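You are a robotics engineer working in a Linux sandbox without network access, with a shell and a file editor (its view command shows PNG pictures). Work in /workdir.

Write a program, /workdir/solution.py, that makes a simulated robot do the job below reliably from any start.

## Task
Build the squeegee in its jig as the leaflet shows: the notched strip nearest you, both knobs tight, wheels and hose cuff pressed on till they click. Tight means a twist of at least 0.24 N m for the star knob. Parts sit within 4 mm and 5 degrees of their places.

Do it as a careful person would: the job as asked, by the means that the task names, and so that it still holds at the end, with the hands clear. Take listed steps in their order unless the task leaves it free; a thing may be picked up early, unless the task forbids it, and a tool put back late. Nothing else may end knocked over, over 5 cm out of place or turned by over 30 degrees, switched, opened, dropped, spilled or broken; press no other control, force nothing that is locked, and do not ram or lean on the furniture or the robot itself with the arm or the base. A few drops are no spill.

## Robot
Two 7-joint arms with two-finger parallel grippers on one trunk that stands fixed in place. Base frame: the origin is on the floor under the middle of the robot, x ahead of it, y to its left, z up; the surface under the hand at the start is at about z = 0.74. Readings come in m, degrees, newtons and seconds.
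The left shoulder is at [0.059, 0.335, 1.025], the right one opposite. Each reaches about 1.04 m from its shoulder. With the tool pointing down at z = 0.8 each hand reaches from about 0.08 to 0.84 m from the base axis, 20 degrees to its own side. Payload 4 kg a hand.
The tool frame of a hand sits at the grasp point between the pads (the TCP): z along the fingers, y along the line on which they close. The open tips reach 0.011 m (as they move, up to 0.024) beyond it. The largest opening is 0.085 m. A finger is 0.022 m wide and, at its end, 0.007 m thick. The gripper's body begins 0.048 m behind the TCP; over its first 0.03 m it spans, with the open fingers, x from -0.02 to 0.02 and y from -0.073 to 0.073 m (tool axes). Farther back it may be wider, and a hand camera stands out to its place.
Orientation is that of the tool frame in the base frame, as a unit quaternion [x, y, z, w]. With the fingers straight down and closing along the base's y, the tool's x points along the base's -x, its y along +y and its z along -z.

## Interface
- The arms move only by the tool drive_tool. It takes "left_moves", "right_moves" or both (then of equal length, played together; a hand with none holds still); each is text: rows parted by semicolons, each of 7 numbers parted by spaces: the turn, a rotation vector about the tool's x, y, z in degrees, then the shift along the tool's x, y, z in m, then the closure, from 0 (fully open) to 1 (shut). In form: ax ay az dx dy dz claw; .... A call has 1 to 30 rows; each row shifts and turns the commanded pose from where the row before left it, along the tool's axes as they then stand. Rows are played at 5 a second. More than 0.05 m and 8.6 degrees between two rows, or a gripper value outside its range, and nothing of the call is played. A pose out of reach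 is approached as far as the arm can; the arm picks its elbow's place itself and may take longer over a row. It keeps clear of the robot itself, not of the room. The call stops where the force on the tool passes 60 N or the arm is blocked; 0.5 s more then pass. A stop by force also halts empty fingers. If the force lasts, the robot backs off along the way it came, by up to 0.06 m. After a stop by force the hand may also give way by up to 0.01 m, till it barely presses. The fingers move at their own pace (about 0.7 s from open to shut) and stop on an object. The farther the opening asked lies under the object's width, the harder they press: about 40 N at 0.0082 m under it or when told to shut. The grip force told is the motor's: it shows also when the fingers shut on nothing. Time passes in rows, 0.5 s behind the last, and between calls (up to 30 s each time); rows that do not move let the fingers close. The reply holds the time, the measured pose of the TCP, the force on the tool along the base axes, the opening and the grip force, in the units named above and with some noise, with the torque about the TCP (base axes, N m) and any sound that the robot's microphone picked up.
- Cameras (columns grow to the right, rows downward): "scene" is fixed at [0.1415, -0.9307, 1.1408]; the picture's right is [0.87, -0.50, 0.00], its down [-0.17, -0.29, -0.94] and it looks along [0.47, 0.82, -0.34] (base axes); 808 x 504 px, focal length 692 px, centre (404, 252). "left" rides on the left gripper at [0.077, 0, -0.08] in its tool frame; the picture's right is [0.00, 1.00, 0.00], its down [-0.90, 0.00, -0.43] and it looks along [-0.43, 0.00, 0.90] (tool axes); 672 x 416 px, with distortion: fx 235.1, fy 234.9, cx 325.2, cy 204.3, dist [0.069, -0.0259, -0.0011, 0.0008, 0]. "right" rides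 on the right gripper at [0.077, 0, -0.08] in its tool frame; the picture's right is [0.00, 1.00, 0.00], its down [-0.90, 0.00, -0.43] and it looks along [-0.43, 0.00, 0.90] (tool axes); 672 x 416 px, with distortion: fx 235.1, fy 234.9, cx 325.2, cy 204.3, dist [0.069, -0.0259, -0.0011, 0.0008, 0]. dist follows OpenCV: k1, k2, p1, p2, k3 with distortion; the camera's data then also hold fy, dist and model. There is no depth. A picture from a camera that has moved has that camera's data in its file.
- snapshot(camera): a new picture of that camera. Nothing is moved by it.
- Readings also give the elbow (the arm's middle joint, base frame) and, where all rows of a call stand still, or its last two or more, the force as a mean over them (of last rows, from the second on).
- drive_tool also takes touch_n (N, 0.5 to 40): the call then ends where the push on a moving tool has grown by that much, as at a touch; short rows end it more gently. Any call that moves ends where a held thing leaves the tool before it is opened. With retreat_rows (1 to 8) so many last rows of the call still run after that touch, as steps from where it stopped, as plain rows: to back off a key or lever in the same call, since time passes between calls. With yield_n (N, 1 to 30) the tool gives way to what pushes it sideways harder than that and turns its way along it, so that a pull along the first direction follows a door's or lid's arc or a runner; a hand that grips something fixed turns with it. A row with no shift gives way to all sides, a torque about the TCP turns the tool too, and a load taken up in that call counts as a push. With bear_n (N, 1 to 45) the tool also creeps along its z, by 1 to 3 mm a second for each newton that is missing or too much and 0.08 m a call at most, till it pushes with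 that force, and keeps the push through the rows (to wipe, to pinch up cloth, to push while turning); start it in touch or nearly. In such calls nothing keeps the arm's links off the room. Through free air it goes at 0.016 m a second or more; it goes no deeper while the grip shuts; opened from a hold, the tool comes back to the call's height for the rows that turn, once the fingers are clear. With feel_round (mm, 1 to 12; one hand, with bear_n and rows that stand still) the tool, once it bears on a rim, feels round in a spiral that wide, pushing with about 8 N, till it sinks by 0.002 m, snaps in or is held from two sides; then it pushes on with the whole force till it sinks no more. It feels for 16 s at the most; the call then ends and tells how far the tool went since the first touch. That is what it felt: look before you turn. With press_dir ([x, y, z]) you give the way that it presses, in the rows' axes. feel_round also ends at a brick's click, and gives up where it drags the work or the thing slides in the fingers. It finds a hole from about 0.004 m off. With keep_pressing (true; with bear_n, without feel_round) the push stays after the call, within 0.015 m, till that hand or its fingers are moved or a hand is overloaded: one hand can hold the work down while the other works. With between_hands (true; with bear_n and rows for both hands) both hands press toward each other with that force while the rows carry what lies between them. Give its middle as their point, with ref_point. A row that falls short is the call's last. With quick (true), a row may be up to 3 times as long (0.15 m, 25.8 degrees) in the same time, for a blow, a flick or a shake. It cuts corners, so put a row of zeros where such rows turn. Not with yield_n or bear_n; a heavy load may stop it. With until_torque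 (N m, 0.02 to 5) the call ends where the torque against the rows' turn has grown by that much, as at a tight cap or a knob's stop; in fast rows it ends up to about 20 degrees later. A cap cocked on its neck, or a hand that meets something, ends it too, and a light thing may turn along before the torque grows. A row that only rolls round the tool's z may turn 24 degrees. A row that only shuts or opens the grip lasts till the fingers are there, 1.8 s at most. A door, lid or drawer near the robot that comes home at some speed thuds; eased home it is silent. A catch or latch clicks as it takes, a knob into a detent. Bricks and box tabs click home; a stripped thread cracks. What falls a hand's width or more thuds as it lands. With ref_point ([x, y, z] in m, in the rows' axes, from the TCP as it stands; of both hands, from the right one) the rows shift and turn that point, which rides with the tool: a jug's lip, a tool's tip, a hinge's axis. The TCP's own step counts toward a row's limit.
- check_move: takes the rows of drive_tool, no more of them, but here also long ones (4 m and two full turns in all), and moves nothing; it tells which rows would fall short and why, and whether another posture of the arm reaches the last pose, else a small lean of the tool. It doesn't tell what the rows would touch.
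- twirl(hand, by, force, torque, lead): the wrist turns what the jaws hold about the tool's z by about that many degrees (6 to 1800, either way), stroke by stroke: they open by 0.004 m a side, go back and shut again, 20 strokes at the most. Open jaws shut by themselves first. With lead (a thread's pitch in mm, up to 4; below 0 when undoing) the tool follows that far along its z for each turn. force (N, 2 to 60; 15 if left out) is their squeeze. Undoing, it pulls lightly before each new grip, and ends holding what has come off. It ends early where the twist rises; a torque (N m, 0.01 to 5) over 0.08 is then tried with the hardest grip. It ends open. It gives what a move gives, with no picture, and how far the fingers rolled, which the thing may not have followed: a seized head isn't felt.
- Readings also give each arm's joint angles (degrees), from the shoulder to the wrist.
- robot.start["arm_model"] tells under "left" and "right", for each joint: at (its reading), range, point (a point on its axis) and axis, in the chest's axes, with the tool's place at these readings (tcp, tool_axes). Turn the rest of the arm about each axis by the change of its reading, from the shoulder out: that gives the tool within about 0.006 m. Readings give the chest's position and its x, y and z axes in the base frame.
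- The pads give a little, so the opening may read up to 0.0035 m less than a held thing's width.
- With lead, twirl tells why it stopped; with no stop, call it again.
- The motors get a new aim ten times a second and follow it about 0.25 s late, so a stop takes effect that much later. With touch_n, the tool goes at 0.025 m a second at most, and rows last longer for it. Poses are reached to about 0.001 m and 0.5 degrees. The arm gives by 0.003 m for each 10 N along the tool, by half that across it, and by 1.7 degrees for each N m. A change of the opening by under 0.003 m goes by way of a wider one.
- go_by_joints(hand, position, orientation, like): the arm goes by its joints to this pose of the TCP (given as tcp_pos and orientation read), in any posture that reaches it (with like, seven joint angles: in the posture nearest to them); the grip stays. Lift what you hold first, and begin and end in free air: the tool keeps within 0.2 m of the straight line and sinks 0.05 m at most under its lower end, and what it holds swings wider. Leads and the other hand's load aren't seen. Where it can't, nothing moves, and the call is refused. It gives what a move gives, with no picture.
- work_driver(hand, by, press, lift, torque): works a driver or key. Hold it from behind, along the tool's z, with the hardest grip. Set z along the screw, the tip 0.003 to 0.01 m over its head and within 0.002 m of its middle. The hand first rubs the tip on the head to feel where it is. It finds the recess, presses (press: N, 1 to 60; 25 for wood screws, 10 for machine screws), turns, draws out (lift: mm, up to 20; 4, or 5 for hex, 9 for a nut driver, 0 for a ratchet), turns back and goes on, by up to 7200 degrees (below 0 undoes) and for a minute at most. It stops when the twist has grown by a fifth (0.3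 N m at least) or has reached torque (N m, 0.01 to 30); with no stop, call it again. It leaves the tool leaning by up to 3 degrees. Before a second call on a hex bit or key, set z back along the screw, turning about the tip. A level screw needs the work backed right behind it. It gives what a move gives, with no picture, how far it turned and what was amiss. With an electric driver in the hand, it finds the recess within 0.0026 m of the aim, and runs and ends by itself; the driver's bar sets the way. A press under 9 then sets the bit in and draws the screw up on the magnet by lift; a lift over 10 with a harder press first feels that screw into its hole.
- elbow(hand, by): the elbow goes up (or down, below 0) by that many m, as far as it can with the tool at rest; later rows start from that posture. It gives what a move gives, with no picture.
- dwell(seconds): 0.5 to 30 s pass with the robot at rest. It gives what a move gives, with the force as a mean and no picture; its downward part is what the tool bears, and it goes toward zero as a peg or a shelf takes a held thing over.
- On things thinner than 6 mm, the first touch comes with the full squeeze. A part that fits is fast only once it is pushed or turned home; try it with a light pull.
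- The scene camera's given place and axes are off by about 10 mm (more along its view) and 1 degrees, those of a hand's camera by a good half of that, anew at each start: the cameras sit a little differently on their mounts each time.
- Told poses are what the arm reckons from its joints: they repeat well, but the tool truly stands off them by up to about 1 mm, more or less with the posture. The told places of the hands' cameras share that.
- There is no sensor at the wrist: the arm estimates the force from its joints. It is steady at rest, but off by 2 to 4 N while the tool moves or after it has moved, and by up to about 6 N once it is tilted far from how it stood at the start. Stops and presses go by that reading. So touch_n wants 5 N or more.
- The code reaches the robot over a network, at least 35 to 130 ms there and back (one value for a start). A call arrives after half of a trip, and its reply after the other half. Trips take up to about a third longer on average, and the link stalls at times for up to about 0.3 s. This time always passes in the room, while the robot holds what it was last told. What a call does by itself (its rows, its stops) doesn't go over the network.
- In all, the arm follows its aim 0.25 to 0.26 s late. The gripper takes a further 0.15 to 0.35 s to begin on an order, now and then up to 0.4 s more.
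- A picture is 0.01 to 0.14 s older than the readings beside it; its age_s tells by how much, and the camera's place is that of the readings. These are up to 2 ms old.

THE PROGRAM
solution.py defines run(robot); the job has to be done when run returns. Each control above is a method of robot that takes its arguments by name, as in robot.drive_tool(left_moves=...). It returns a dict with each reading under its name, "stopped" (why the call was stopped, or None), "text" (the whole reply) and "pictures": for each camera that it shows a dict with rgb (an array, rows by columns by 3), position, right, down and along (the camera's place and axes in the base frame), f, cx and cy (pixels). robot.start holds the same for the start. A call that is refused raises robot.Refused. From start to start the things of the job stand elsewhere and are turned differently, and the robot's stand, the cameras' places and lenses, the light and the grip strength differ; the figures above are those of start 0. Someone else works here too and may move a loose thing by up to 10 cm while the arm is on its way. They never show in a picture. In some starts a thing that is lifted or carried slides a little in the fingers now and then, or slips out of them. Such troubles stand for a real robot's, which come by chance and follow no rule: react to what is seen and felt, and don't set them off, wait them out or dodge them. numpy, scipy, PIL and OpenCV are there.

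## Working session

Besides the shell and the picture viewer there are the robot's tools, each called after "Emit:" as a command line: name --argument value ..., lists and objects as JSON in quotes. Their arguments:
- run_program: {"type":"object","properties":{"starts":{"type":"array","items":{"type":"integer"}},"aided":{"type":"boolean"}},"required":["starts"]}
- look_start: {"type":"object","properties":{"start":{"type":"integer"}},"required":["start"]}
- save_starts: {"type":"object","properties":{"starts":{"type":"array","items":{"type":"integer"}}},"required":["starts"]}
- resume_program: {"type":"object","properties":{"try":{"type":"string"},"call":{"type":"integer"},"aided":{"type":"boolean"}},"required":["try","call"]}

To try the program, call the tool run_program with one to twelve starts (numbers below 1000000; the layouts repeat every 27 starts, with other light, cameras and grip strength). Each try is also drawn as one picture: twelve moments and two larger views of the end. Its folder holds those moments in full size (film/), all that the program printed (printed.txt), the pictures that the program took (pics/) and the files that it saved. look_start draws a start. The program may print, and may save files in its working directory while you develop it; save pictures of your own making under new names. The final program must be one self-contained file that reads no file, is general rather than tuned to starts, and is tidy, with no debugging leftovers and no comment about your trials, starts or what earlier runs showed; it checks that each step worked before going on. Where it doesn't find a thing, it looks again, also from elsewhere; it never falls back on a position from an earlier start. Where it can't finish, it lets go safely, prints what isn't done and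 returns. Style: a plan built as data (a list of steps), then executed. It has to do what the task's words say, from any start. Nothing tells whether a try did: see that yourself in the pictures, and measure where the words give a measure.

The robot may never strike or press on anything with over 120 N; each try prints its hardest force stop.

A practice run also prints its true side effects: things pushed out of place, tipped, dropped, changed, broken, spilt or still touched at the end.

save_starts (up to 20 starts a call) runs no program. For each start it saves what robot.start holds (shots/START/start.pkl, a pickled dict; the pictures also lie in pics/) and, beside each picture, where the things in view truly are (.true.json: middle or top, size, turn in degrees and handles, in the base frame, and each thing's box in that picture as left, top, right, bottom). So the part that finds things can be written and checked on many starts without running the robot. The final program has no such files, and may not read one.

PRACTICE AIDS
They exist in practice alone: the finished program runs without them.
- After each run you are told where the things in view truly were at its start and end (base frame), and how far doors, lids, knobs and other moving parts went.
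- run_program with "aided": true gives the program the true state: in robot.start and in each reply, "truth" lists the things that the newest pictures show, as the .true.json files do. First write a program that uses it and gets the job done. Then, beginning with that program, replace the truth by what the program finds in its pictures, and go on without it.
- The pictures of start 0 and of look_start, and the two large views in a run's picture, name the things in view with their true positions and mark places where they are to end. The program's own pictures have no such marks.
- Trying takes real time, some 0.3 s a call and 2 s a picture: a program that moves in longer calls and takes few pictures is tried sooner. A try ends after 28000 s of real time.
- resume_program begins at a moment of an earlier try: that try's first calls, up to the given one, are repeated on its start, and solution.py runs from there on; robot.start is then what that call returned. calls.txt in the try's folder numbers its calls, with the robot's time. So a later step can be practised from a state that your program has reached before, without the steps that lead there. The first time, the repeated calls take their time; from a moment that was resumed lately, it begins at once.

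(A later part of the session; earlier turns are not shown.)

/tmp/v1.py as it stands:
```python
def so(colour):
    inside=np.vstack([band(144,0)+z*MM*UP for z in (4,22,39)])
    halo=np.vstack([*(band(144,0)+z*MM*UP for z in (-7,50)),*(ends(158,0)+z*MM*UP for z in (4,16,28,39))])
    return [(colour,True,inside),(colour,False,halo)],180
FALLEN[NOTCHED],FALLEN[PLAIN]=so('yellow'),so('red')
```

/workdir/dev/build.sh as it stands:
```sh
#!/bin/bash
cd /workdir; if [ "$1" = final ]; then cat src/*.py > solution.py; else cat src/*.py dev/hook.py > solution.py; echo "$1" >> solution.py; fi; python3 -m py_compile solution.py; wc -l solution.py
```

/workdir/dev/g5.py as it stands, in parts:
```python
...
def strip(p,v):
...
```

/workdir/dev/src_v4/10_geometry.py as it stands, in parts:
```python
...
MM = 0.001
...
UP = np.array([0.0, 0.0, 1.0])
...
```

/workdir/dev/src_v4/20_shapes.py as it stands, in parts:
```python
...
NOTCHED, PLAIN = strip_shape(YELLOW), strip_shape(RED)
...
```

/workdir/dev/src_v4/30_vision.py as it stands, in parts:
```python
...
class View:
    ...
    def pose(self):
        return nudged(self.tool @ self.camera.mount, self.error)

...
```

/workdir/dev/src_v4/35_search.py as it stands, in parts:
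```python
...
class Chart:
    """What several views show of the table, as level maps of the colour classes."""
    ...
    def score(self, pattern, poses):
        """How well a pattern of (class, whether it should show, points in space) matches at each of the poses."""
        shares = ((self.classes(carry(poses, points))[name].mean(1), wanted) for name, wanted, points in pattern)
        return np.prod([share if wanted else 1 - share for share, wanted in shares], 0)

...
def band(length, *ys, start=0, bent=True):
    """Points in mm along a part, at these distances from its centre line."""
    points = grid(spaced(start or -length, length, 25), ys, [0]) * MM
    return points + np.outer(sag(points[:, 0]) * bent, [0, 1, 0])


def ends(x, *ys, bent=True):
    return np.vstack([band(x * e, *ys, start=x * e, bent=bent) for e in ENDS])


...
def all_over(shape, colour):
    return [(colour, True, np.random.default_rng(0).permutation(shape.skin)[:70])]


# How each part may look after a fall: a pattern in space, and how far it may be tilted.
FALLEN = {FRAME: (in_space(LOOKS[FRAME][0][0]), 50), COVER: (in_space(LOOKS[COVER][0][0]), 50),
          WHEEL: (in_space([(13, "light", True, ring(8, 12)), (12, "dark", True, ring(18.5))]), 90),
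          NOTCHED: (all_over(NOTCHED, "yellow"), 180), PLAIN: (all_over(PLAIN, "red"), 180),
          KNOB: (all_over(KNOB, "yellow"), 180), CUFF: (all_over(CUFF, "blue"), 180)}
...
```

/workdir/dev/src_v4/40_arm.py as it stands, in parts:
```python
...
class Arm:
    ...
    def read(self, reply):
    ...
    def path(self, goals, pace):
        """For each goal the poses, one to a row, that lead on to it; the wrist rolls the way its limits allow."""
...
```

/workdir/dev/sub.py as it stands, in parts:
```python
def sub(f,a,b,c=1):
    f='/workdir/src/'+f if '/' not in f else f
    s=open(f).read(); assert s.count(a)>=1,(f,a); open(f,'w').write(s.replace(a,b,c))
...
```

```bash
cd /workdir && sed -i 's/^part=T\[.plain strip.\]; part.pose=None/part=T["plain strip"]; part.pose=None; exec(open("\/tmp\/v1.py").read())/' dev/p2.py && python3 dev/p2.py; cat > /tmp/v2.py <<'EOF'
exec(open('/tmp/v1.py').read())
_ex=Chart.explain
def ex(self,blob,*a):
    r=_ex(self,blob,*a); print('blob',len(blob),blob.mean(0)*1e3,np.ptp(blob,axis=0)*1e3,'true',t.middle*1e3,t.pose[:3,0],self.score(a[0],t.pose[None]),self.score(a[0],np.array(r)) if r else ''); return r
Chart.explain=ex
EOF
python3 dev/p3.py 24 25 /tmp/v2.py;  python3 dev/p3.py 36 37 /tmp/v2.py
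```

```text
[(1426, array([570.68, 132.98, 790.64]))]
fit plain strip 0.98 [571.47 130.99 786.38] z [0.8  0.53 0.28] x [-0.5   0.85 -0.18] vac True
fit plain strip 0.98 [572.23 131.45 786.17] z [-0.8  -0.53 -0.3 ] x [ 0.5  -0.85  0.18] vac True
fit plain strip 0.98 [572.12 131.34 786.13] z [-0.79 -0.53 -0.3 ] x [ 0.5  -0.85  0.18] vac True
fit plain strip 0.97 [571.31 130.91 786.41] z [0.8  0.53 0.29] x [-0.5   0.85 -0.18] vac True
fit plain strip 0.38 [569.07 127.01 803.3 ] z [-0.8  -0.53 -0.28] x [-0.45  0.84 -0.29] vac True
fit plain strip 0.47 [569.49 127.16 801.51] z [0.81 0.52 0.27] x [ 0.45 -0.84  0.3 ] vac True
fit plain strip 0.46 [570.63 125.69 798.7 ] z [0.76 0.53 0.38] x [ 0.46 -0.85  0.27] vac True
fit plain strip 0.48 [569.94 125.38 801.75] z [-0.78 -0.53 -0.34] x [-0.46  0.85 -0.27] vac True
fit plain strip 0.17 [590.31 101.28 791.53] z [-0.79 -0.53 -0.31] x [ 0.52 -0.85  0.12] vac True
fit plain strip 0.14 [590.19  99.71 792.84] z [0.8  0.53 0.3 ] x [-0.52  0.85 -0.12] vac True
fit plain strip 0.07 [554.79 154.6  795.52] z [0.85 0.52 0.13] x [ 0.5  -0.85  0.16] vac True
fit plain strip 0.09 [554.02 155.52 795.88] z [-0.83 -0.52 -0.19] x [-0.5   0.85 -0.17] vac True
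0.981640146878825
blob 3494 [610.82  84.52 786.79] [345. 405.  84.] true [559.67 -10.03 772.78] [-0.92 -0.39  0.06] [0.79] [0.54 0.4  0.36 0.35 0.35 0.35 0.35 0.35]
blob 43 [637.33 -43.02 787.84] [35. 35. 70.] true [559.67 -10.03 772.78] [-0.92 -0.39  0.06] [0.79] [0.42 0.41 0.41 0.41 0.41 0.41 0.41 0.4 ]
blob 5 [654. -32. 746.] [15. 30.  0.] true [559.67 -10.03 772.78] [-0.92 -0.39  0.06] [0.79] [0.29 0.29 0.28 0.27 0.27 0.27 0.26 0.25]
24 roll -61 pitch -3 z 773 0.00 0 15s
ok 0
blob 3499 [635.28  70.1  789.64] [215. 515.  84.] true [610.26 -42.82 785.32] [-0.41 -0.91  0.06] [0.81] [0.72 0.72 0.69 0.65 0.61 0.59 0.58 0.55]
blob 54 [ 393.7  -367.59  783.2 ] [45. 35. 56.] true [610.26 -42.82 785.32] [-0.41 -0.91  0.06] [0.81] [0.41 0.41 0.41 0.4  0.39 0.39 0.38 0.37]
blob 6 [ 365.   -380.    747.17] [10. 25.  7.] true [610.26 -42.82 785.32] [-0.41 -0.91  0.06] [0.81] [0.15 0.14 0.14 0.14 0.14 0.14 0.14 0.13]
36 roll -115 pitch -4 z 785 0.00 0 12s
ok 0
```

```bash
cd /workdir && python3 - <<'EOF'
import sys; sys.path.insert(0,'dev')
from sub import *
sub('35_search.py','''# How each part may look after a fall''','''def strip_all_over(colour):
    face = np.vstack([band(144, 0) + z * MM * UP for z in (4, 22, 39)])
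    around = np.vstack([*(band(144, 0) + z * MM * UP for z in (-7, 50)),
                        *(ends(158, 0) + z * MM * UP for z in (4, 16, 28, 39))])
    return [(colour, True, face), (colour, False, around)]


# How each part may look after a fall''')
sub('35_search.py','''NOTCHED: (all_over(NOTCHED, "yellow"), 180), PLAIN: (all_over(PLAIN, "red"), 180),''','''NOTCHED: (strip_all_over("yellow"), 180), PLAIN: (strip_all_over("red"), 180),''')
EOF
(OMP_NUM_THREADS=1 python3 dev/h6.py 0 > /tmp/a.txt 2>&1 &  OMP_NUM_THREADS=1 python3 dev/h6.py 1 > /tmp/b.txt 2>&1; wait); cat /tmp/a.txt /tmp/b.txt | grep -i strip; cat src/60_handling.py src/45_grips.py
```

```text
('019_start6', 36) notched strip tilt 102: err 1 axis 1 0.89 0.00 3s
('020_start15', 51) notched strip tilt 89: err 0 axis 0 0.00 0.58 0.98 8s
('020_start7', 40) plain strip tilt 41: err 1 axis 0 0.99 0.00 5s
('019_start11', 41) notched strip tilt 132: err 1 axis 0 0.00 0.00 0.96 14s
('019_start6', 67) plain strip tilt 86: err 1 axis 0 0.98 0.00 3s
('020_start15', 34) notched strip tilt 90: err 0 axis 180 0.71 0.00 0.98 8s
('020_start17', 37) notched strip tilt 106: err 1 axis 0 0.56 0.00 0.98 10s


# ---------------------------------------------------------------- picking up and setting down

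APPROACH = 0.06
DETOUR = 6


def onward_strain(arm, grips, goals):
    """For each grip, the least strain with which the arm brings the part to one of the goals."""
    tools = np.array(goals)[:, None] @ np.array([grip.pose for grip in grips])
    return np.where([grip.final for grip in grips], arm.strain(tools).min(0), np.inf)


def choose_grip(room, part, goals, movable):
    """The best way to take the part: arm, grip, opening, and which of the movable things have to go first."""
    grips = GRIPS[part.shape] + makeshift_grips(part)
    takes = part.pose @ np.array([grip.pose for grip in grips])
    costs = np.array([arm.strain(takes, takes @ shift(z=-APPROACH), raised(takes, 0.06))
                      + np.minimum(onward_strain(arm, grips, goals), DETOUR) for arm in room.arms])
    costs += [grip.cost + 2 * DETOUR * rest_with(part.shape, grip)[1] for grip in grips] + room.doubts(costs.shape)
    costs = np.where(takes[:, 2, 2] < -0.45, costs + 4 * abs(takes[:, 2, 1]), np.inf)
    best, choice = np.inf, None
    for side, i in zip(*np.unravel_index(np.argsort(costs, None), costs.shape)):
        if costs[side, i] >= best:
            break
        way_in = np.array([takes[i] @ shift(z=-back) for back in spaced(0, APPROACH, 0.012)])
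        for gap, margin, risk in ((6, 6, 0), (5, 2.5, 0.5), (3, 1.2, 2)):
            opening = grips[i].width + 2 * gap * MM
            if any(clashes(carry(takes[i], gripper(w).skin), [TABLE_TOP], 0) for w in (grips[i].width, opening)):
                continue
            blockers = clashes(carry(way_in, gripper(opening).skin), set(room.scene) - {part}, margin * MM)
            cost = costs[side, i] + risk + DETOUR * len(blockers)
            if cost < best and set(blockers) <= set(movable):
                best, choice = cost, (room.arms[side], grips[i], opening, blockers)
    if choice is None:
        raise Trouble(f"there is no way to grip the {part.name}")
    return choice


def close_on(room, arm, part, grip, freedom, views=()):
    """From just before the part: checks where it is, goes in and shuts the fingers on it."""
    view, before, expected = snapshot(room, arm), arm.aim, part.pose
    if fit([view, *views], {part: freedom}, room.scene, exact=view)[part] < AGREED:
        part.pose = expected
        raise Trouble(f"the {part.name} is not where it was")
    goal = part.pose @ grip.pose
    arm.settle(goal @ shift(z=-0.035))
    arm.go(goal, pace=0.004, touch_n=9)
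    if norm(arm.pose[:3, 3] - goal[:3, 3]) < 2.5 * MM:
        opening = arm.opening
        arm.set_fingers(SHUT)
        if -grip.leeway < arm.width - grip.width < 3 * MM:
            return arm.hold(part, grip)
        arm.set_fingers(opening)
    arm.go(before, pace=0.01)
    raise Trouble(f"the fingers did not get round the {part.name}")


def take(room, part, goals, movable):
    """Grips the part, if possible so that it can be brought to one of the goals. Gives the arm."""
    locate(room, part)
    arm, grip, opening, blockers = choose_grip(room, part, goals, movable)
    if blockers:
        for blocker in blockers:
            put_aside(room, blocker)
        return take(room, part, goals, [])
    park(room, room.other(arm))
    room.handled.add(part.shape)
    arm.opening = opening
    travel(room, arm, [part.pose @ grip.pose @ shift(z=-APPROACH)])
    close_on(room, arm, part, grip, slack((2, 2, 0.7), (0.5, 0.5, 2)))
    return arm


def free_spots(room, arm, goals):
    """Tool poses that set the held part on bare table, the nearest first; from there it has to get on to a goal."""
    part = arm.held
    rest, to_do = rest_with(part.shape, arm.grip)
    places = grid(spaced(0.3, 0.75, 0.025), spaced(-0.6, 0.6, 0.025), [TABLE])
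    places = places[room.chart.at(0, "bare", places) > 0.5]
    spots = np.array([turn(z=twist) @ rest for twist in range(0, 360, 20)])
    spots = np.concatenate([shift(*place) @ spots for place in places])
    tools = next_tools = spots @ inv(arm.in_hand)
    way = 4 * norm(spots[:, :3, 3] - part.pose[:3, 3], axis=1) + angle_between(spots[:, :3, 0], part.pose[:3, 0]) / 180
    costs = arm.strain(tools, raised(tools, 0.08), raised(tools, 0.04) @ shift(z=-APPROACH)) + way
    costs += room.doubts(len(spots))
    if goals is not None and to_do < UNSETTLED:
        grips = [grip for grip in GRIPS[part.shape]
                 if clears_table(rest, grip) and (rest_with(part.shape, grip)[1] < to_do or grip.final)]
        takes = spots @ np.array([grip.pose for grip in grips])[:, None]
        onward = np.min([helper.strain(takes, raised(takes, 0.1)).T + [grip.cost for grip in grips]
                         + (0 if to_do else onward_strain(helper, grips, goals)) for helper in room.arms], 0)
        costs, next_tools = costs + onward.min(1), takes[onward.argmin(1), np.arange(len(spots))]
    others = [thing for thing in room.scene if thing is not part]
    rim = part.shape.skin[::len(part.shape.skin) // 60]
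    for i in np.argsort(costs)[:np.isfinite(costs).sum()]:
        body, bulk = carry(spots[i], rim), arm.bulk([tools[i]])[0]
        hands = np.vstack([bulk, carry(next_tools[i], gripper(arm.grip.width).skin)])
        if (room.chart.at(0, "bare", body[:, None] + ring(30)[::4]).mean() > 0.9 and not clashes(body, others, 0.035)
                and not clashes(hands, others, 0.012) and not clashes(bulk, [TABLE_TOP], -4 * MM)
                and room.berth(hands) > 0.06):
            yield tools[i]


def set_down(room, arm, goals=None):
    """Sets the held part down on a free spot."""
    over = travel(room, arm, (raised(tool, 0.05) for tool in free_spots(room, arm, goals)))
    arm.go(raised(over, -0.03), pace=0.005, touch_n=7)
    arm.go(raised(over, -0.0515), pace=0.002, touch_n=7, pressing=True)
    if over[2, 3] - arm.pose[2, 3] < 0.042:
        raise Trouble(f"something is in the way under the {arm.held.name}")
    arm.let_go()


def put_aside(room, part):
    set_down(room, take(room, part, [part.pose], []))


def hand_over(room, giver, goals):
    """Has the other hand take a strip by its bead. Gives that arm."""
    part, taker = giver.held, room.other(giver)
    grips = [grip for grip in GRIPS[part.shape] if grip.final]
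    meetings = np.array([shift(x, y, 0.92) @ turn(z=twist) @ turn(x=tilt) for x, y, twist, tilt in product(
        (0.45, 0.53, 0.6), (-0.1, 0, 0.1), range(0, 360, 15), (-90, -55, -45, -35, 35, 45, 55, 90))])
    gives, takes = meetings @ inv(giver.in_hand), meetings[:, None] @ np.array([grip.pose for grip in grips])
    costs = (giver.strain(gives, gives @ shift(z=-APPROACH))[:, None] + taker.strain(takes, takes @ shift(z=-APPROACH))
             + np.minimum(onward_strain(taker, grips, goals), DETOUR) + [grip.cost for grip in grips]
             + 10 * (gives[:, None, 2, 2] - takes[..., 2, 2]) ** 2 + room.doubts(takes.shape[:2]))
    giver_hand = Thing("hand", gripper(WIDEST), inv(giver.in_hand))
    costs[:, [bool(clashes(carry(grip.pose, gripper(0.025).skin), [giver_hand], 0.02)) for grip in grips]] = np.inf
    for m, g in zip(*np.unravel_index(np.argsort(costs, None)[:np.isfinite(costs).sum()], costs.shape)):
        bulk = np.vstack([giver.bulk(gives[m:m + 1])[0], carry(takes[m, g], gripper(0.025).skin)])
        if not clashes(bulk, room.around(part), 0.03) and room.berth(bulk) > 0.06 and route(room, giver, gives[m]):
            break
    else:
        raise Trouble(f"the hands find no place to pass the {part.name}")
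    travel(room, giver, [gives[m]])
    side_views = look(room, taker, outline(part))
    measure_held(room, giver, side_views, slack((5, 3, 1), (4, 1, 5)))
    taker.opening = grips[g].width + 16 * MM
    travel(room, taker, [part.pose @ grips[g].pose @ shift(z=-APPROACH)])
    close_on(room, taker, part, grips[g], slack((2, 2, 1), (2, 1, 2)), side_views)
    giver.let_go()
    park(room, giver)
    return taker


def measure_held(room, arm, views, freedom, base=None):
    """Measures how the part sits in the fingers, in these views and the hand's own, and where its base is."""
    part, views, expected = arm.held, [snapshot(room, arm), *views], arm.held.pose
    slacks = {part: freedom, room.things["jig"]: FIXED}
    for swing in (0, 4, -4, 9, -9, 15, -15, 25, -25):
        part.pose = arm.pose @ shift(z=0.02) @ turn(y=swing) @ shift(z=-0.02) @ arm.in_hand
        if fit(views, slacks, room.scene, (12, 8, 5, 3, 1.5, 1))[part] > AGREED + 0.05:
            if base in room.built:
                fit(views, {**slacks, base: slack((0.5, 0.5, 0), (0, 0, 0.15))}, room.scene, (3, 1.5, 1))
            arm.in_hand = inv(arm.pose) @ part.pose
            return
    part.pose = expected
    raise Trouble(f"the {part.name} has shifted in the fingers")


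def fetch(room, part, goals):
    """Gets the part into a hand that can bring it to one of the goals, by way of the table if need be."""
    for _ in range(6):
        arm = take(room, part, goals, [other for other in room.loose if other is not part])
        if part.shape in STRIPS and 0 < rest_with(part.shape, arm.grip)[1] < UNSETTLED:
            arm = hand_over(room, arm, goals)
        if np.isfinite(onward_strain(arm, [arm.grip], goals)[0]):
            return arm
        set_down(room, arm, goals)
    raise Trouble(f"no hand can bring the {part.name} to its place")


# ---------------------------------------------------------------- grips

# The tool's pose in the part's frame, the width between the pads, how poor a grip it is, and whether the part can
# be put in its place with it. A makeshift grip may turn out much narrower, and has its own way to set the part down.
Grip = namedtuple("Grip", "pose width cost final leeway rest", defaults=(3 * MM, None))


def pinches(places, width, twists=(0, 180), leans=(0, 12, 24, 36), final=True):
    """Upright and leaning grips of this width in mm, with the fingertips at the places, given as (pose, cost)."""
    grips = []
    for (place, cost), twist, lean in product(places, twists, sorted({*leans, *np.negative(leans)})):
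        toward_corner = 11 * MM * np.clip(lean / 45, -1, 1)
        rise = (11 * MM - abs(toward_corner)) * np.sin(np.radians(abs(lean)))
        pose = place @ tool_pose(rise * UP, twist, (0, lean)) @ shift(toward_corner, 0, -fingertip(width * MM))
        grips.append(Grip(pose, width * MM, cost + abs(lean) / 10, final and lean == 0))
    return grips


ALL_ROUND, STEEP = range(0, 360, 20), (36, 54)
LOBES = [turn(z=72 * lobe) for lobe in range(5)]
STRIP_GRIPS = (
    pinches([(on_arc(x, 0, 35.8), abs(x) / 16) for x in (0, -30, 30, -60, 60)], 9.1)
    + pinches([(on_arc(x, 0, 28), abs(x) / 40) for x in (0, -40, 40, -80, 80)], 9.1, final=False)
    + pinches([(on_arc(x * e, 0, 21.5) @ turn(x=90 * side) @ shift(z=-depth * MM), abs(x - 65) / 20 + 4 / depth)
               for x in (45, 65, 85, 105) for e in ENDS for side in ENDS for depth in (2, 4, 8)], 43, final=False)
    + pinches([(on_arc(x, 0, 20) @ OVER, 0) for x in (-60, 60)], 3.4, final=False))
GRIPS = {
    FRAME: pinches([(on_arc(x, 0, 2), abs(x) / 5) for x in (0, -20, 20)], 52.4),
    COVER: pinches([(on_arc(x, 0, 2.5), abs(x) / 10) for x in (0, -25, 25)], 52.4),
    NOTCHED: STRIP_GRIPS,
    PLAIN: STRIP_GRIPS,
    KNOB: (pinches([(lobe @ shift(1.55 * MM, 0, 9 * MM), 0) for lobe in LOBES], 31.5, (90, 270))
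           + pinches([(lobe @ shift(5.3 * MM, 0, 9 * MM), 0) for lobe in LOBES], 33, leans=STEEP)
           + pinches([(lobe @ shift(5.3 * MM, 0, 20.8 * MM) @ OVER, 0) for lobe in LOBES], 33, leans=(0, 18, *STEEP),
                     final=False)
           + pinches([(lobe @ shift(z=17 * MM) @ turn(y=90), 0) for lobe in LOBES], 33, leans=(0, 18), final=False)),
    WHEEL: pinches([(shift(z=2.2 * MM), 0)], 44.1, ALL_ROUND, (0, 12, 24, *STEEP)),
    CUFF: (pinches([(shift(z=24 * MM), 0)], 32.9, ALL_ROUND)
           + pinches([(shift(z=3 * MM), 0)], 40.8, ALL_ROUND, STEEP)
           + pinches([(shift(z=15 * MM) @ OVER, 0)], 40.8, ALL_ROUND, (0, 18, *STEEP), final=False)
           + pinches([(turn(z=twist) @ shift(-4 * MM, 0, 11 * MM) @ turn(y=90), 0) for twist in ALL_ROUND], 40.8,
                     leans=(0, 18), final=False)),
}


def makeshift_grips(part):
    """Grips across a part that lies awkwardly, which serve only to bring it to a free spot."""
    if part.shape in ROUND:
        cuts = [inv(part.pose) @ shift(*part.middle) @ turn(z=twist) for twist in range(0, 180, 15)]
    else:
        cuts = [on_arc(x, 0, 0) @ turn(x=roll) for x in (0, -30, 30) for roll in range(0, 360, 15)]
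    grips = []
    for cut in cuts:
        body = carry(inv(cut), part.shape.skin)
        between_pads = body[abs(body[:, 0]) < 11 * MM]
        near, far = (between_pads[np.argmax(between_pads @ [0, side, 0.05])] for side in ENDS)
        width, lowest, askew = far[1] - near[1], min(near[2], far[2]), abs(near[2] - far[2])
        for tip, cost in ((lowest - 8 * MM, 0), (lowest - 3 * MM, 1), (lowest - 3 * MM + askew / 2, 4)):
            place = cut @ shift(0, (near[1] + far[1]) / 2, tip)
            rest = raised(inv(cut), -min(body[:, 2].min(), tip))
            grips += [grip._replace(leeway=0.45 * width, rest=rest) for grip in pinches(
                [(place, cost + 10 * askew / width)], width / MM, leans=(0, 20), final=False)]
    return grips


# How a part can rest on the table besides upright, and how many times it then has to be turned.
RESTS = {**dict.fromkeys(STRIPS, [*((pose, 1) for pose in LYING), (shift(z=43 * MM) @ OVER, 2)]),
         KNOB: [*((shift(z=14.4 * MM) @ turn(y=-90) @ lobe, 1) for lobe in LOBES), (shift(z=23 * MM) @ OVER, 2)],
         CUFF: [*((shift(z=20.4 * MM) @ turn(y=90) @ turn(z=twist), 1) for twist in ALL_ROUND),
                (shift(z=44 * MM) @ OVER, 2)]}
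UNSETTLED = 3


def clears_table(rest, grip):
    camera_side, closing, fingers = (rest @ grip.pose)[2, :3]
    return camera_side > -0.62 and abs(closing) < 0.15 and fingers < -0.5


def rest_with(shape, grip):
    """The best pose in which this grip can set the part down, if any, and how many turns are then left to do."""
    rests = [(np.eye(4), 0), *RESTS.get(shape, [])] if grip.rest is None else [(grip.rest, UNSETTLED)]
    return next((rest for rest in rests if clears_table(rest[0], grip)), (None, np.inf))
```

```bash
cd /workdir && python3 - <<'EOF'
import glob,re
for run in sorted(glob.glob('runs/02[0-6]*')+glob.glob('runs/019*')):
    try: L=open(run+'/log.txt').read().split('\n')
    except: continue
    out=[]
    for i,l in enumerate(L):
        if re.match(r' *locate \w+ strip',l):
            f=[x.split()[3] for x in L[i+1:i+7] if x.strip().startswith('fit')]
            if len(f)>=2: out.append('/'.join(f[:2]))
    if out: print(run[5:],*out)
EOF
```

```text
019_start0 0.89/0.60 0.96/0.59 0.95/0.62
019_start1 0.89/0.70 0.95/0.63
019_start11 0.94/0.75 0.80/0.76 0.90/0.61
019_start13 0.90/0.61 0.95/0.74
019_start14 0.85/0.70 0.78/0.66 0.96/0.70
019_start23 0.93/0.84 0.96/0.69
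019_start25 0.87/0.59 0.91/0.59 0.94/0.73 0.94/0.78 0.81/0.89 0.82/0.90 0.80/0.87 0.73/0.86
019_start4 0.87/0.62 0.94/0.75
019_start6 0.89/0.70 0.73/0.93 0.94/0.59 0.92/0.77
019_start8 0.86/0.59 0.96/0.62
019_start9 0.90/0.70 0.94/0.75
020_start15 0.92/0.65 0.93/0.56
020_start17 0.33/0.48 0.49/0.41 0.35/0.41 0.93/0.81
020_start7 0.94/0.66
021_start15 0.94/0.85 0.76/0.96
021_start17 0.92/0.85
021_start18 0.73/0.66
022_start29 0.90/0.79 0.91/0.76 0.93/0.81
022_start37 0.93/0.60
022_start38 0.93/0.87
022_start39 0.93/0.78
022_start49 0.76/0.92
022_start51 0.94/0.67 0.89/0.65
```

```bash
cd /workdir && dev/build.sh
```

```text
1786 solution.py
```

Emit:
run_program --starts '[101,111]' --aided true

```text
start 101: the program ran to its end; ended at 1113 s after 400 calls; force stops 0; side effects: none; picture: runs/028_start101/film.png
truly, at the start (base frame, m): squeegee frame middle [0.467, 0.024, 0.758], turned -98.0 degrees; notched rubber strip middle [0.669, 0.184, 0.753], turned -63.0 degrees; plain rubber strip middle [0.538, 0.387, 0.767], turned 6.0 degrees; squeegee cover middle [0.529, -0.244, 0.755], turned 177.0 degrees; star knob middle [0.38, -0.372, 0.751], turned 53.0 degrees; star knob middle [0.644, -0.041, 0.751], turned -112.0 degrees; bumper wheel middle [0.626, -0.355, 0.747], turned 171.0 degrees; bumper wheel middle [0.76, -0.365, 0.747], turned -36.0 degrees; hose cuff middle [0.411, 0.494, 0.762], turned 28.0 degrees; strip rack middle [0.541, 0.364, 0.752], turned 6.0 degrees
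truly, at the end (base frame, m): squeegee frame middle [0.588, 0.041, 0.79], turned -90.0 degrees; notched rubber strip middle [0.581, 0.042, 0.771], turned -90.0 degrees; squeegee cover middle [0.594, 0.041, 0.799], turned -90.0 degrees; star knob middle [0.597, 0.133, 0.81], turned -95.0 degrees; star knob middle [0.596, -0.054, 0.81], turned -172.0 degrees; bumper wheel middle [0.577, -0.139, 0.792], turned -144.0 degrees; bumper wheel middle [0.577, 0.221, 0.792], turned -35.0 degrees; hose cuff middle [0.605, 0.041, 0.821], turned 29.0 degrees; strip rack middle [0.541, 0.364, 0.752], turned 6.0 degrees
The squeegee is built.
calls 400 pictures 101 t 1113.0 cpu 110

start 111: the program ran to its end; ended at 1094 s after 344 calls; force stops 0; side effects: none; picture: runs/028_start111/film.png
truly, at the start (base frame, m): squeegee frame middle [0.342, -0.13, 0.758], turned 97.0 degrees; notched rubber strip middle [0.421, 0.192, 0.767], turned -2.0 degrees; plain rubber strip middle [0.426, 0.128, 0.761], turned -177.0 degrees; squeegee cover middle [0.679, -0.506, 0.755], turned 110.0 degrees; star knob middle [0.534, -0.309, 0.751], turned -58.0 degrees; star knob middle [0.453, -0.567, 0.751], turned 80.0 degrees; bumper wheel middle [0.457, -0.368, 0.747], turned -135.0 degrees; bumper wheel middle [0.564, -0.126, 0.747], turned 130.0 degrees; hose cuff middle [0.423, 0.342, 0.762], turned 179.0 degrees; strip rack middle [0.422, 0.223, 0.752], turned -2.0 degrees; leaflet middle [0.767, 0.006, 0.873], turned -78.0 degrees
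truly, at the end (base frame, m): squeegee frame middle [0.488, -0.11, 0.79], turned -90.0 degrees; notched rubber strip middle [0.481, -0.109, 0.771], turned -90.0 degrees; squeegee cover middle [0.495, -0.109, 0.799], turned -90.0 degrees; star knob middle [0.497, -0.206, 0.81], turned -96.0 degrees; star knob middle [0.499, -0.015, 0.81], turned 42.0 degrees; bumper wheel middle [0.477, -0.29, 0.792], turned -152.0 degrees; bumper wheel middle [0.478, 0.07, 0.792], turned -140.0 degrees; hose cuff middle [0.505, -0.109, 0.821], turned 178.0 degrees; strip rack middle [0.422, 0.223, 0.752], turned -2.0 degrees
The squeegee is built.
calls 344 pictures 92 t 1093.9 cpu 108
```

```bash
cd /workdir && ls runs | tail -4 && for r in 028_start101 028_start111; do echo == $r; cat runs/$r/printed.txt; grep -nE "TROUBLE|CRASH|^(survey|install|withdraw)" runs/$r/log.txt | cut -c1-140; done; diff -r src dev/src_v4 | head -30
```

```text
027_start110
027_start111
028_start101
028_start111
== 028_start101
The squeegee is built.
calls 400 pictures 101 t 1113.0 cpu 110
== 028_start111
The squeegee is built.
calls 344 pictures 92 t 1093.9 cpu 108
diff -r src/35_search.py dev/src_v4/35_search.py
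215,221d214
< def strip_all_over(colour):
<     face = np.vstack([band(144, 0) + z * MM * UP for z in (4, 22, 39)])
<     around = np.vstack([*(band(144, 0) + z * MM * UP for z in (-7, 50)),
<                         *(ends(158, 0) + z * MM * UP for z in (4, 16, 28, 39))])
<     return [(colour, True, face), (colour, False, around)]
< 
< 
225c218
<           NOTCHED: (strip_all_over("yellow"), 180), PLAIN: (strip_all_over("red"), 180),
---
>           NOTCHED: (all_over(NOTCHED, "yellow"), 180), PLAIN: (all_over(PLAIN, "red"), 180),
```

```bash
cd /workdir && rm -rf dev/src_v5 && cp -r src dev/src_v5 && dev/build.sh final && python3 -c "import ast;ast.parse(open('solution.py').read())" && grep -nE "truth|pickle|open\(|INJECT|DROPS" solution.py; awk 'length>120' solution.py | wc -l; sed -n 1,30p solution.py
```

```text
1694 solution.py
0
"""Builds the squeegee in its jig with two arms and their hand cameras.

The parts are known by their shapes. They are found in the pictures by colour and
outline, measured by fitting their edges, and put together in the order of PLAN.
Poses are 4 x 4 matrices in the base frame; lengths are in m, angles in degrees.
"""
import heapq
import re
from collections import namedtuple
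from functools import cached_property, lru_cache, partial
from itertools import islice, product

import cv2
import numpy as np
from numpy.linalg import inv, norm
from scipy.sparse.csgraph import connected_components
from scipy.spatial import KDTree
from scipy.spatial.transform import Rotation

MM = 0.001
TABLE = 0.74
UP = np.array([0.0, 0.0, 1.0])


class Trouble(Exception):
    """A step did not work out."""


# ---------------------------------------------------------------- poses
```

Emit:
run_program --starts '[112,113,114,115,116,117,118,119,120,121,122,123]'

```text
start 112: the program ran to its end; ended at 1039 s after 348 calls; force stops 0; side effects: none; picture: runs/029_start112/film.png
truly, at the start (base frame, m): squeegee frame middle [0.417, 0.057, 0.758], turned -81.0 degrees; notched rubber strip middle [0.452, 0.347, 0.767], turned -15.0 degrees; plain rubber strip middle [0.466, 0.399, 0.767], turned -15.0 degrees; squeegee cover middle [0.459, -0.239, 0.755], turned -167.0 degrees; star knob middle [0.506, -0.402, 0.751], turned -137.0 degrees; star knob middle [0.713, -0.352, 0.751], turned -70.0 degrees; bumper wheel middle [0.601, -0.095, 0.747], turned -53.0 degrees; bumper wheel middle [0.684, -0.239, 0.747], turned 80.0 degrees; hose cuff middle [0.615, 0.528, 0.762], turned -146.0 degrees; strip rack middle [0.46, 0.377, 0.752], turned -15.0 degrees; leaflet middle [0.789, 0.094, 0.873], turned -94.0 degrees
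truly, at the end (base frame, m): squeegee frame middle [0.538, 0.039, 0.79], turned -90.0 degrees; notched rubber strip middle [0.531, 0.039, 0.771], turned -90.0 degrees; squeegee cover middle [0.544, 0.039, 0.799], turned -90.0 degrees; star knob middle [0.546, 0.133, 0.81], turned -172.0 degrees; star knob middle [0.547, -0.056, 0.81], turned -92.0 degrees; bumper wheel middle [0.527, -0.141, 0.792], turned -123.0 degrees; bumper wheel middle [0.528, 0.219, 0.792], turned 81.0 degrees; hose cuff middle [0.554, 0.039, 0.821], turned -148.0 degrees; strip rack middle [0.46, 0.376, 0.752], turned -15.0 degrees
The squeegee is built.

start 113: the program ran to its end; ended at 1088 s after 358 calls; force stops 0; side effects: none; picture: runs/029_start113/film.png
truly, at the start (base frame, m): squeegee frame middle [0.512, 0.02, 0.758], turned -83.0 degrees; notched rubber strip middle [0.554, 0.267, 0.767], turned 0.0 degrees; plain rubber strip middle [0.554, 0.321, 0.767], turned 0.0 degrees; squeegee cover middle [0.574, -0.289, 0.755], turned 177.0 degrees; star knob middle [0.477, -0.443, 0.751], turned -154.0 degrees; star knob middle [0.539, -0.503, 0.751], turned -163.0 degrees; bumper wheel middle [0.736, -0.452, 0.747], turned 77.0 degrees; bumper wheel middle [0.656, -0.105, 0.747], turned 88.0 degrees; hose cuff middle [0.393, 0.443, 0.762], turned 100.0 degrees; strip rack middle [0.554, 0.298, 0.752], turned 0.0 degrees; leaflet middle [0.859, 0.107, 0.873], turned -101.0 degrees
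truly, at the end (base frame, m): squeegee frame middle [0.588, -0.011, 0.79], turned -90.0 degrees; notched rubber strip middle [0.581, -0.011, 0.771], turned -90.0 degrees; squeegee cover middle [0.595, -0.011, 0.799], turned -90.0 degrees; star knob middle [0.596, -0.105, 0.81], turned 178.0 degrees; star knob middle [0.596, 0.083, 0.81], turned 177.0 degrees; bumper wheel middle [0.578, 0.169, 0.792], turned 129.0 degrees; bumper wheel middle [0.577, -0.191, 0.792], turned 163.0 degrees; hose cuff middle [0.605, -0.011, 0.821], turned 49.0 degrees; strip rack middle [0.554, 0.298, 0.752], turned -1.0 degrees
The squeegee is built.

start 114: the program ran to its end; ended at 1153 s after 394 calls; force stops 0; side effects: none; picture: runs/029_start114/film.png
truly, at the start (base frame, m): squeegee frame middle [0.498, 0.076, 0.758], turned -90.0 degrees; notched rubber strip middle [0.758, 0.186, 0.761], turned 90.0 degrees; plain rubber strip middle [0.635, 0.556, 0.761], turned -13.0 degrees; squeegee cover middle [0.626, -0.249, 0.755], turned 164.0 degrees; star knob middle [0.581, 0.01, 0.751], turned 77.0 degrees; star knob middle [0.736, -0.413, 0.751], turned 76.0 degrees; bumper wheel middle [0.545, -0.485, 0.747], turned -8.0 degrees; bumper wheel middle [0.42, -0.33, 0.747], turned -160.0 degrees; hose cuff middle [0.696, 0.233, 0.762], turned 124.0 degrees; strip rack middle [0.595, 0.349, 0.752], turned 0.0 degrees
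truly, at the end (base frame, m): squeegee frame middle [0.638, 0.04, 0.79], turned -90.0 degrees; notched rubber strip middle [0.63, 0.04, 0.771], turned -90.0 degrees; squeegee cover middle [0.644, 0.04, 0.799], turned -90.0 degrees; star knob middle [0.649, 0.135, 0.81], turned 41.0 degrees; star knob middle [0.646, -0.054, 0.81], turned -166.0 degrees; bumper wheel middle [0.627, 0.22, 0.792], turned -7.0 degrees; bumper wheel middle [0.628, -0.14, 0.792], turned -179.0 degrees; hose cuff middle [0.654, 0.04, 0.821], turned 123.0 degrees; strip rack middle [0.595, 0.349, 0.752], turned 0.0 degrees
Trying to screw the first knob tight: the first knob is not where it was.
The squeegee is built.

start 115: the program ran to its end; ended at 1167 s after 414 calls; force stops 0; side effects: none; picture: runs/029_start115/film.png
truly, at the start (base frame, m): squeegee frame middle [0.511, 0.019, 0.758], turned 101.0 degrees; notched rubber strip middle [0.651, 0.295, 0.767], turned -6.0 degrees; plain rubber strip middle [0.656, 0.349, 0.767], turned -6.0 degrees; squeegee cover middle [0.558, -0.28, 0.755], turned 177.0 degrees; star knob middle [0.502, -0.469, 0.751], turned -20.0 degrees; star knob middle [0.75, -0.275, 0.751], turned 168.0 degrees; bumper wheel middle [0.639, -0.385, 0.747], turned 69.0 degrees; bumper wheel middle [0.865, -0.355, 0.747], turned 82.0 degrees; hose cuff middle [0.627, 0.483, 0.762], turned 106.0 degrees; strip rack middle [0.654, 0.326, 0.752], turned -6.0 degrees
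truly, at the end (base frame, m): squeegee frame middle [0.637, -0.01, 0.79], turned -90.0 degrees; notched rubber strip middle [0.63, -0.01, 0.771], turned -90.0 degrees; squeegee cover middle [0.644, -0.01, 0.799], turned -90.0 degrees; star knob middle [0.645, 0.084, 0.81], turned -167.0 degrees; star knob middle [0.645, -0.103, 0.81], turned 158.0 degrees; bumper wheel middle [0.627, -0.19, 0.792], turned 105.0 degrees; bumper wheel middle [0.626, 0.17, 0.792], turned 114.0 degrees; hose cuff middle [0.654, -0.01, 0.821], turned 108.0 degrees; strip rack middle [0.654, 0.325, 0.752], turned -6.0 degrees
Trying to press the second wheel on: the fingers did not get round the second wheel.
The squeegee is built.

start 116: the program ran to its end; ended at 1093 s after 358 calls; force stops 0; side effects: none; picture: runs/029_start116/film.png
truly, at the start (base frame, m): squeegee frame middle [0.506, 0.119, 0.758], turned -81.0 degrees; notched rubber strip middle [0.519, 0.407, 0.767], turned -19.0 degrees; plain rubber strip middle [0.537, 0.457, 0.767], turned -19.0 degrees; squeegee cover middle [0.558, -0.192, 0.755], turned -174.0 degrees; star knob middle [0.635, -0.068, 0.751], turned 6.0 degrees; star knob middle [0.353, -0.152, 0.751], turned 129.0 degrees; bumper wheel middle [0.594, -0.37, 0.747], turned -15.0 degrees; bumper wheel middle [0.666, -0.004, 0.747], turned -92.0 degrees; hose cuff middle [0.388, 0.587, 0.762], turned 25.0 degrees; strip rack middle [0.529, 0.435, 0.752], turned -19.0 degrees
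truly, at the end (base frame, m): squeegee frame middle [0.587, 0.09, 0.79], turned -90.0 degrees; notched rubber strip middle [0.58, 0.09, 0.771], turned -90.0 degrees; squeegee cover middle [0.593, 0.09, 0.799], turned -90.0 degrees; star knob middle [0.598, -0.005, 0.81], turned -25.0 degrees; star knob middle [0.596, 0.185, 0.81], turned 102.0 degrees; bumper wheel middle [0.577, 0.27, 0.792], turned -55.0 degrees; bumper wheel middle [0.577, -0.09, 0.792], turned -2.0 degrees; hose cuff middle [0.604, 0.09, 0.821], turned 23.0 degrees; strip rack middle [0.529, 0.435, 0.752], turned -19.0 degrees
The squeegee is built.

start 117: the program ran to its end; ended at 1073 s after 339 calls; force stops 0; side effects: none; picture: runs/029_start117/film.png
truly, at the start (base frame, m): squeegee frame middle [0.377, -0.065, 0.758], turned 92.0 degrees; notched rubber strip middle [0.583, 0.443, 0.761], turned 180.0 degrees; plain rubber strip middle [0.646, 0.015, 0.761], turned -91.0 degrees; squeegee cover middle [0.471, -0.372, 0.755], turned -168.0 degrees; star knob middle [0.678, -0.569, 0.751], turned 122.0 degrees; star knob middle [0.678, -0.297, 0.751], turned -173.0 degrees; bumper wheel middle [0.548, -0.514, 0.747], turned 94.0 degrees; bumper wheel middle [0.41, -0.515, 0.747], turned -42.0 degrees; hose cuff middle [0.667, 0.223, 0.762], turned 41.0 degrees; strip rack middle [0.495, 0.249, 0.752], turned 0.0 degrees; leaflet middle [0.825, -0.108, 0.873], turned -87.0 degrees
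truly, at the end (base frame, m): squeegee frame middle [0.537, -0.06, 0.79], turned -90.0 degrees; notched rubber strip middle [0.529, -0.06, 0.771], turned -90.0 degrees; squeegee cover middle [0.543, -0.06, 0.799], turned -90.0 degrees; star knob middle [0.546, 0.035, 0.81], turned 101.0 degrees; star knob middle [0.545, -0.154, 0.81], turned 156.0 degrees; bumper wheel middle [0.527, -0.24, 0.792], turned 94.0 degrees; bumper wheel middle [0.527, 0.12, 0.792], turned -45.0 degrees; hose cuff middle [0.554, -0.06, 0.821], turned 44.0 degrees; strip rack middle [0.495, 0.249, 0.752], turned 0.0 degrees
The squeegee is built.

start 118: the program ran to its end; ended at 1574 s after 578 calls; force stops 0; side effects: none; picture: runs/029_start118/film.png
truly, at the start (base frame, m): squeegee frame middle [0.375, -0.133, 0.758], turned -91.0 degrees; notched rubber strip middle [0.564, -0.037, 0.767], turned -101.0 degrees; plain rubber strip middle [0.561, 0.389, 0.761], turned 159.0 degrees; squeegee cover middle [0.474, -0.44, 0.755], turned -180.0 degrees; star knob middle [0.469, -0.558, 0.751], turned 16.0 degrees; star knob middle [0.72, -0.371, 0.751], turned 45.0 degrees; bumper wheel middle [0.571, -0.56, 0.747], turned 142.0 degrees; bumper wheel middle [0.401, -0.556, 0.747], turned 57.0 degrees; hose cuff middle [0.476, 0.003, 0.762], turned -160.0 degrees; strip rack middle [0.495, 0.199, 0.752], turned 0.0 degrees; leaflet middle [0.806, 0.008, 0.873], turned -75.0 degrees
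truly, at the end (base frame, m): squeegee frame middle [0.537, -0.11, 0.79], turned -90.0 degrees; notched rubber strip middle [0.53, -0.11, 0.771], turned -90.0 degrees; squeegee cover middle [0.544, -0.11, 0.799], turned -90.0 degrees; star knob middle [0.545, -0.017, 0.81], turned -152.0 degrees; star knob middle [0.549, -0.203, 0.81], turned 11.0 degrees; bumper wheel middle [0.527, 0.07, 0.792], turned -3.0 degrees; bumper wheel middle [0.527, -0.29, 0.792], turned 76.0 degrees; hose cuff middle [0.554, -0.11, 0.821], turned -157.0 degrees; strip rack middle [0.495, 0.199, 0.752], turned 0.0 degrees
Trying to lay the cover on: the cover is not where it was.
Trying to lay the cover on: the cover does not sit in its place.
Trying to screw the second knob tight: the second knob does not get tight.
The squeegee is built.

start 119: the program ran to its end; ended at 1378 s after 520 calls; force stops 0; side effects: none; picture: runs/029_start119/film.png
truly, at the start (base frame, m): squeegee frame middle [0.552, 0.111, 0.758], turned 100.0 degrees; notched rubber strip middle [0.838, 0.432, 0.757], turned 154.0 degrees; plain rubber strip middle [0.721, 0.151, 0.766], turned -96.0 degrees; squeegee cover middle [0.708, -0.177, 0.755], turned 6.0 degrees; star knob middle [0.715, -0.274, 0.751], turned -54.0 degrees; star knob middle [0.515, -0.275, 0.751], turned 95.0 degrees; bumper wheel middle [0.642, -0.315, 0.747], turned -53.0 degrees; bumper wheel middle [0.78, -0.046, 0.747], turned -106.0 degrees; hose cuff middle [0.756, 0.567, 0.762], turned 83.0 degrees
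truly, at the end (base frame, m): squeegee frame middle [0.687, 0.09, 0.79], turned -90.0 degrees; notched rubber strip middle [0.681, 0.09, 0.771], turned -90.0 degrees; squeegee cover middle [0.695, 0.09, 0.799], turned -90.0 degrees; star knob middle [0.697, 0.182, 0.81], turned -80.0 degrees; star knob middle [0.695, -0.003, 0.81], turned 141.0 degrees; bumper wheel middle [0.676, -0.09, 0.792], turned -15.0 degrees; bumper wheel middle [0.677, 0.27, 0.792], turned -173.0 degrees; hose cuff middle [0.705, 0.09, 0.821], turned 82.0 degrees; strip rack middle [0.748, 0.41, 0.752], turned 1.0 degrees
Trying to press the second wheel on: the second wheel is not where it was.
The squeegee is built.

start 120: the program ran to its end; ended at 1110 s after 388 calls; force stops 0; side effects: none; picture: runs/029_start120/film.png
truly, at the start (base frame, m): squeegee frame middle [0.563, -0.04, 0.758], turned -91.0 degrees; notched rubber strip middle [0.712, 0.212, 0.767], turned 2.0 degrees; plain rubber strip middle [0.707, 0.399, 0.753], turned -107.0 degrees; squeegee cover middle [0.587, -0.363, 0.755], turned 173.0 degrees; star knob middle [0.478, -0.525, 0.751], turned -12.0 degrees; star knob middle [0.488, -0.45, 0.751], turned -92.0 degrees; bumper wheel middle [0.587, -0.486, 0.747], turned 72.0 degrees; bumper wheel middle [0.731, -0.527, 0.747], turned 137.0 degrees; hose cuff middle [0.477, 0.438, 0.762], turned 20.0 degrees; strip rack middle [0.711, 0.243, 0.752], turned 2.0 degrees; leaflet middle [0.801, -0.057, 0.873], turned -94.0 degrees
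truly, at the end (base frame, m): squeegee frame middle [0.637, -0.06, 0.79], turned -90.0 degrees; notched rubber strip middle [0.631, -0.058, 0.771], turned -90.0 degrees; squeegee cover middle [0.644, -0.06, 0.799], turned -90.0 degrees; star knob middle [0.648, 0.033, 0.81], turned -42.0 degrees; star knob middle [0.646, -0.155, 0.81], turned -132.0 degrees; bumper wheel middle [0.627, 0.12, 0.792], turned 74.0 degrees; bumper wheel middle [0.627, -0.24, 0.792], turned 136.0 degrees; hose cuff middle [0.654, -0.06, 0.821], turned 22.0 degrees; strip rack middle [0.711, 0.242, 0.752], turned 2.0 degrees
The squeegee is built.

start 121: the program ran to its end; ended at 1147 s after 391 calls; force stops 0; side effects: none; picture: runs/029_start121/film.png
truly, at the start (base frame, m): squeegee frame middle [0.369, -0.062, 0.758], turned -93.0 degrees; notched rubber strip middle [0.582, 0.221, 0.767], turned 8.0 degrees; plain rubber strip middle [0.548, 0.295, 0.767], turned 8.0 degrees; squeegee cover middle [0.482, -0.345, 0.755], turned -179.0 degrees; star knob middle [0.496, -0.067, 0.751], turned -105.0 degrees; star knob middle [0.432, -0.471, 0.751], turned 160.0 degrees; bumper wheel middle [0.605, -0.214, 0.747], turned -1.0 degrees; bumper wheel middle [0.588, -0.524, 0.747], turned 49.0 degrees; hose cuff middle [0.34, 0.312, 0.762], turned 11.0 degrees; strip rack middle [0.578, 0.251, 0.752], turned 8.0 degrees; leaflet middle [0.775, -0.054, 0.873], turned -86.0 degrees
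truly, at the end (base frame, m): squeegee frame middle [0.537, -0.06, 0.79], turned -90.0 degrees; notched rubber strip middle [0.531, -0.06, 0.771], turned -90.0 degrees; squeegee cover middle [0.545, -0.061, 0.799], turned -90.0 degrees; star knob middle [0.546, -0.156, 0.81], turned -127.0 degrees; star knob middle [0.546, 0.035, 0.81], turned 123.0 degrees; bumper wheel middle [0.527, -0.24, 0.792], turned 73.0 degrees; bumper wheel middle [0.527, 0.12, 0.792], turned 121.0 degrees; hose cuff middle [0.555, -0.061, 0.821], turned 12.0 degrees; strip rack middle [0.578, 0.251, 0.752], turned 8.0 degrees
Trying to lay the cover on: the cover slipped out of the fingers.
The squeegee is built.

start 122: the program ran to its end; ended at 1165 s after 407 calls; force stops 0; side effects: none; picture: runs/029_start122/film.png
truly, at the start (base frame, m): squeegee frame middle [0.341, -0.02, 0.758], turned 85.0 degrees; notched rubber strip middle [0.625, 0.094, 0.754], turned -109.0 degrees; plain rubber strip middle [0.604, 0.358, 0.767], turned -19.0 degrees; squeegee cover middle [0.575, -0.344, 0.755], turned 177.0 degrees; star knob middle [0.419, -0.512, 0.751], turned 18.0 degrees; star knob middle [0.444, -0.109, 0.751], turned 93.0 degrees; bumper wheel middle [0.592, -0.455, 0.747], turned 128.0 degrees; bumper wheel middle [0.597, -0.223, 0.747], turned -102.0 degrees; hose cuff middle [0.505, 0.472, 0.762], turned -102.0 degrees; strip rack middle [0.597, 0.336, 0.752], turned -19.0 degrees
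truly, at the end (base frame, m): squeegee frame middle [0.537, -0.011, 0.79], turned -90.0 degrees; notched rubber strip middle [0.53, -0.011, 0.771], turned -90.0 degrees; squeegee cover middle [0.544, -0.011, 0.799], turned -90.0 degrees; star knob middle [0.549, 0.083, 0.81], turned -25.0 degrees; star knob middle [0.548, -0.103, 0.81], turned 66.0 degrees; bumper wheel middle [0.527, -0.191, 0.792], turned 145.0 degrees; bumper wheel middle [0.527, 0.169, 0.792], turned -31.0 degrees; hose cuff middle [0.554, -0.011, 0.821], turned -117.0 degrees; strip rack middle [0.597, 0.336, 0.752], turned -19.0 degrees
Trying to lay the frame into the jig: the notched strip slipped out of the fingers.
The squeegee is built.

start 123: the program ran to its end; ended at 1149 s after 402 calls; force stops 0; side effects: none; picture: runs/029_start123/film.png
truly, at the start (base frame, m): squeegee frame middle [0.48, -0.006, 0.758], turned -92.0 degrees; notched rubber strip middle [0.518, 0.256, 0.767], turned -2.0 degrees; plain rubber strip middle [0.522, 0.401, 0.761], turned -175.0 degrees; squeegee cover middle [0.486, -0.315, 0.755], turned -179.0 degrees; star knob middle [0.608, -0.53, 0.751], turned 83.0 degrees; star knob middle [0.698, -0.367, 0.751], turned -97.0 degrees; bumper wheel middle [0.674, -0.493, 0.747], turned -41.0 degrees; bumper wheel middle [0.64, -0.211, 0.747], turned -2.0 degrees; hose cuff middle [0.528, 0.518, 0.762], turned 106.0 degrees; strip rack middle [0.519, 0.286, 0.752], turned -2.0 degrees
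truly, at the end (base frame, m): squeegee frame middle [0.587, -0.011, 0.79], turned -90.0 degrees; notched rubber strip middle [0.581, -0.012, 0.771], turned -90.0 degrees; squeegee cover middle [0.595, -0.01, 0.799], turned -90.0 degrees; star knob middle [0.598, 0.084, 0.81], turned 43.0 degrees; star knob middle [0.596, -0.106, 0.81], turned -130.0 degrees; bumper wheel middle [0.577, -0.191, 0.792], turned 16.0 degrees; bumper wheel middle [0.577, 0.169, 0.792], turned 83.0 degrees; hose cuff middle [0.605, -0.01, 0.821], turned 106.0 degrees; strip rack middle [0.519, 0.286, 0.752], turned -2.0 degrees
Trying to put the notched strip into the near slot: the notched strip slipped out of the fingers.
The squeegee is built.
```

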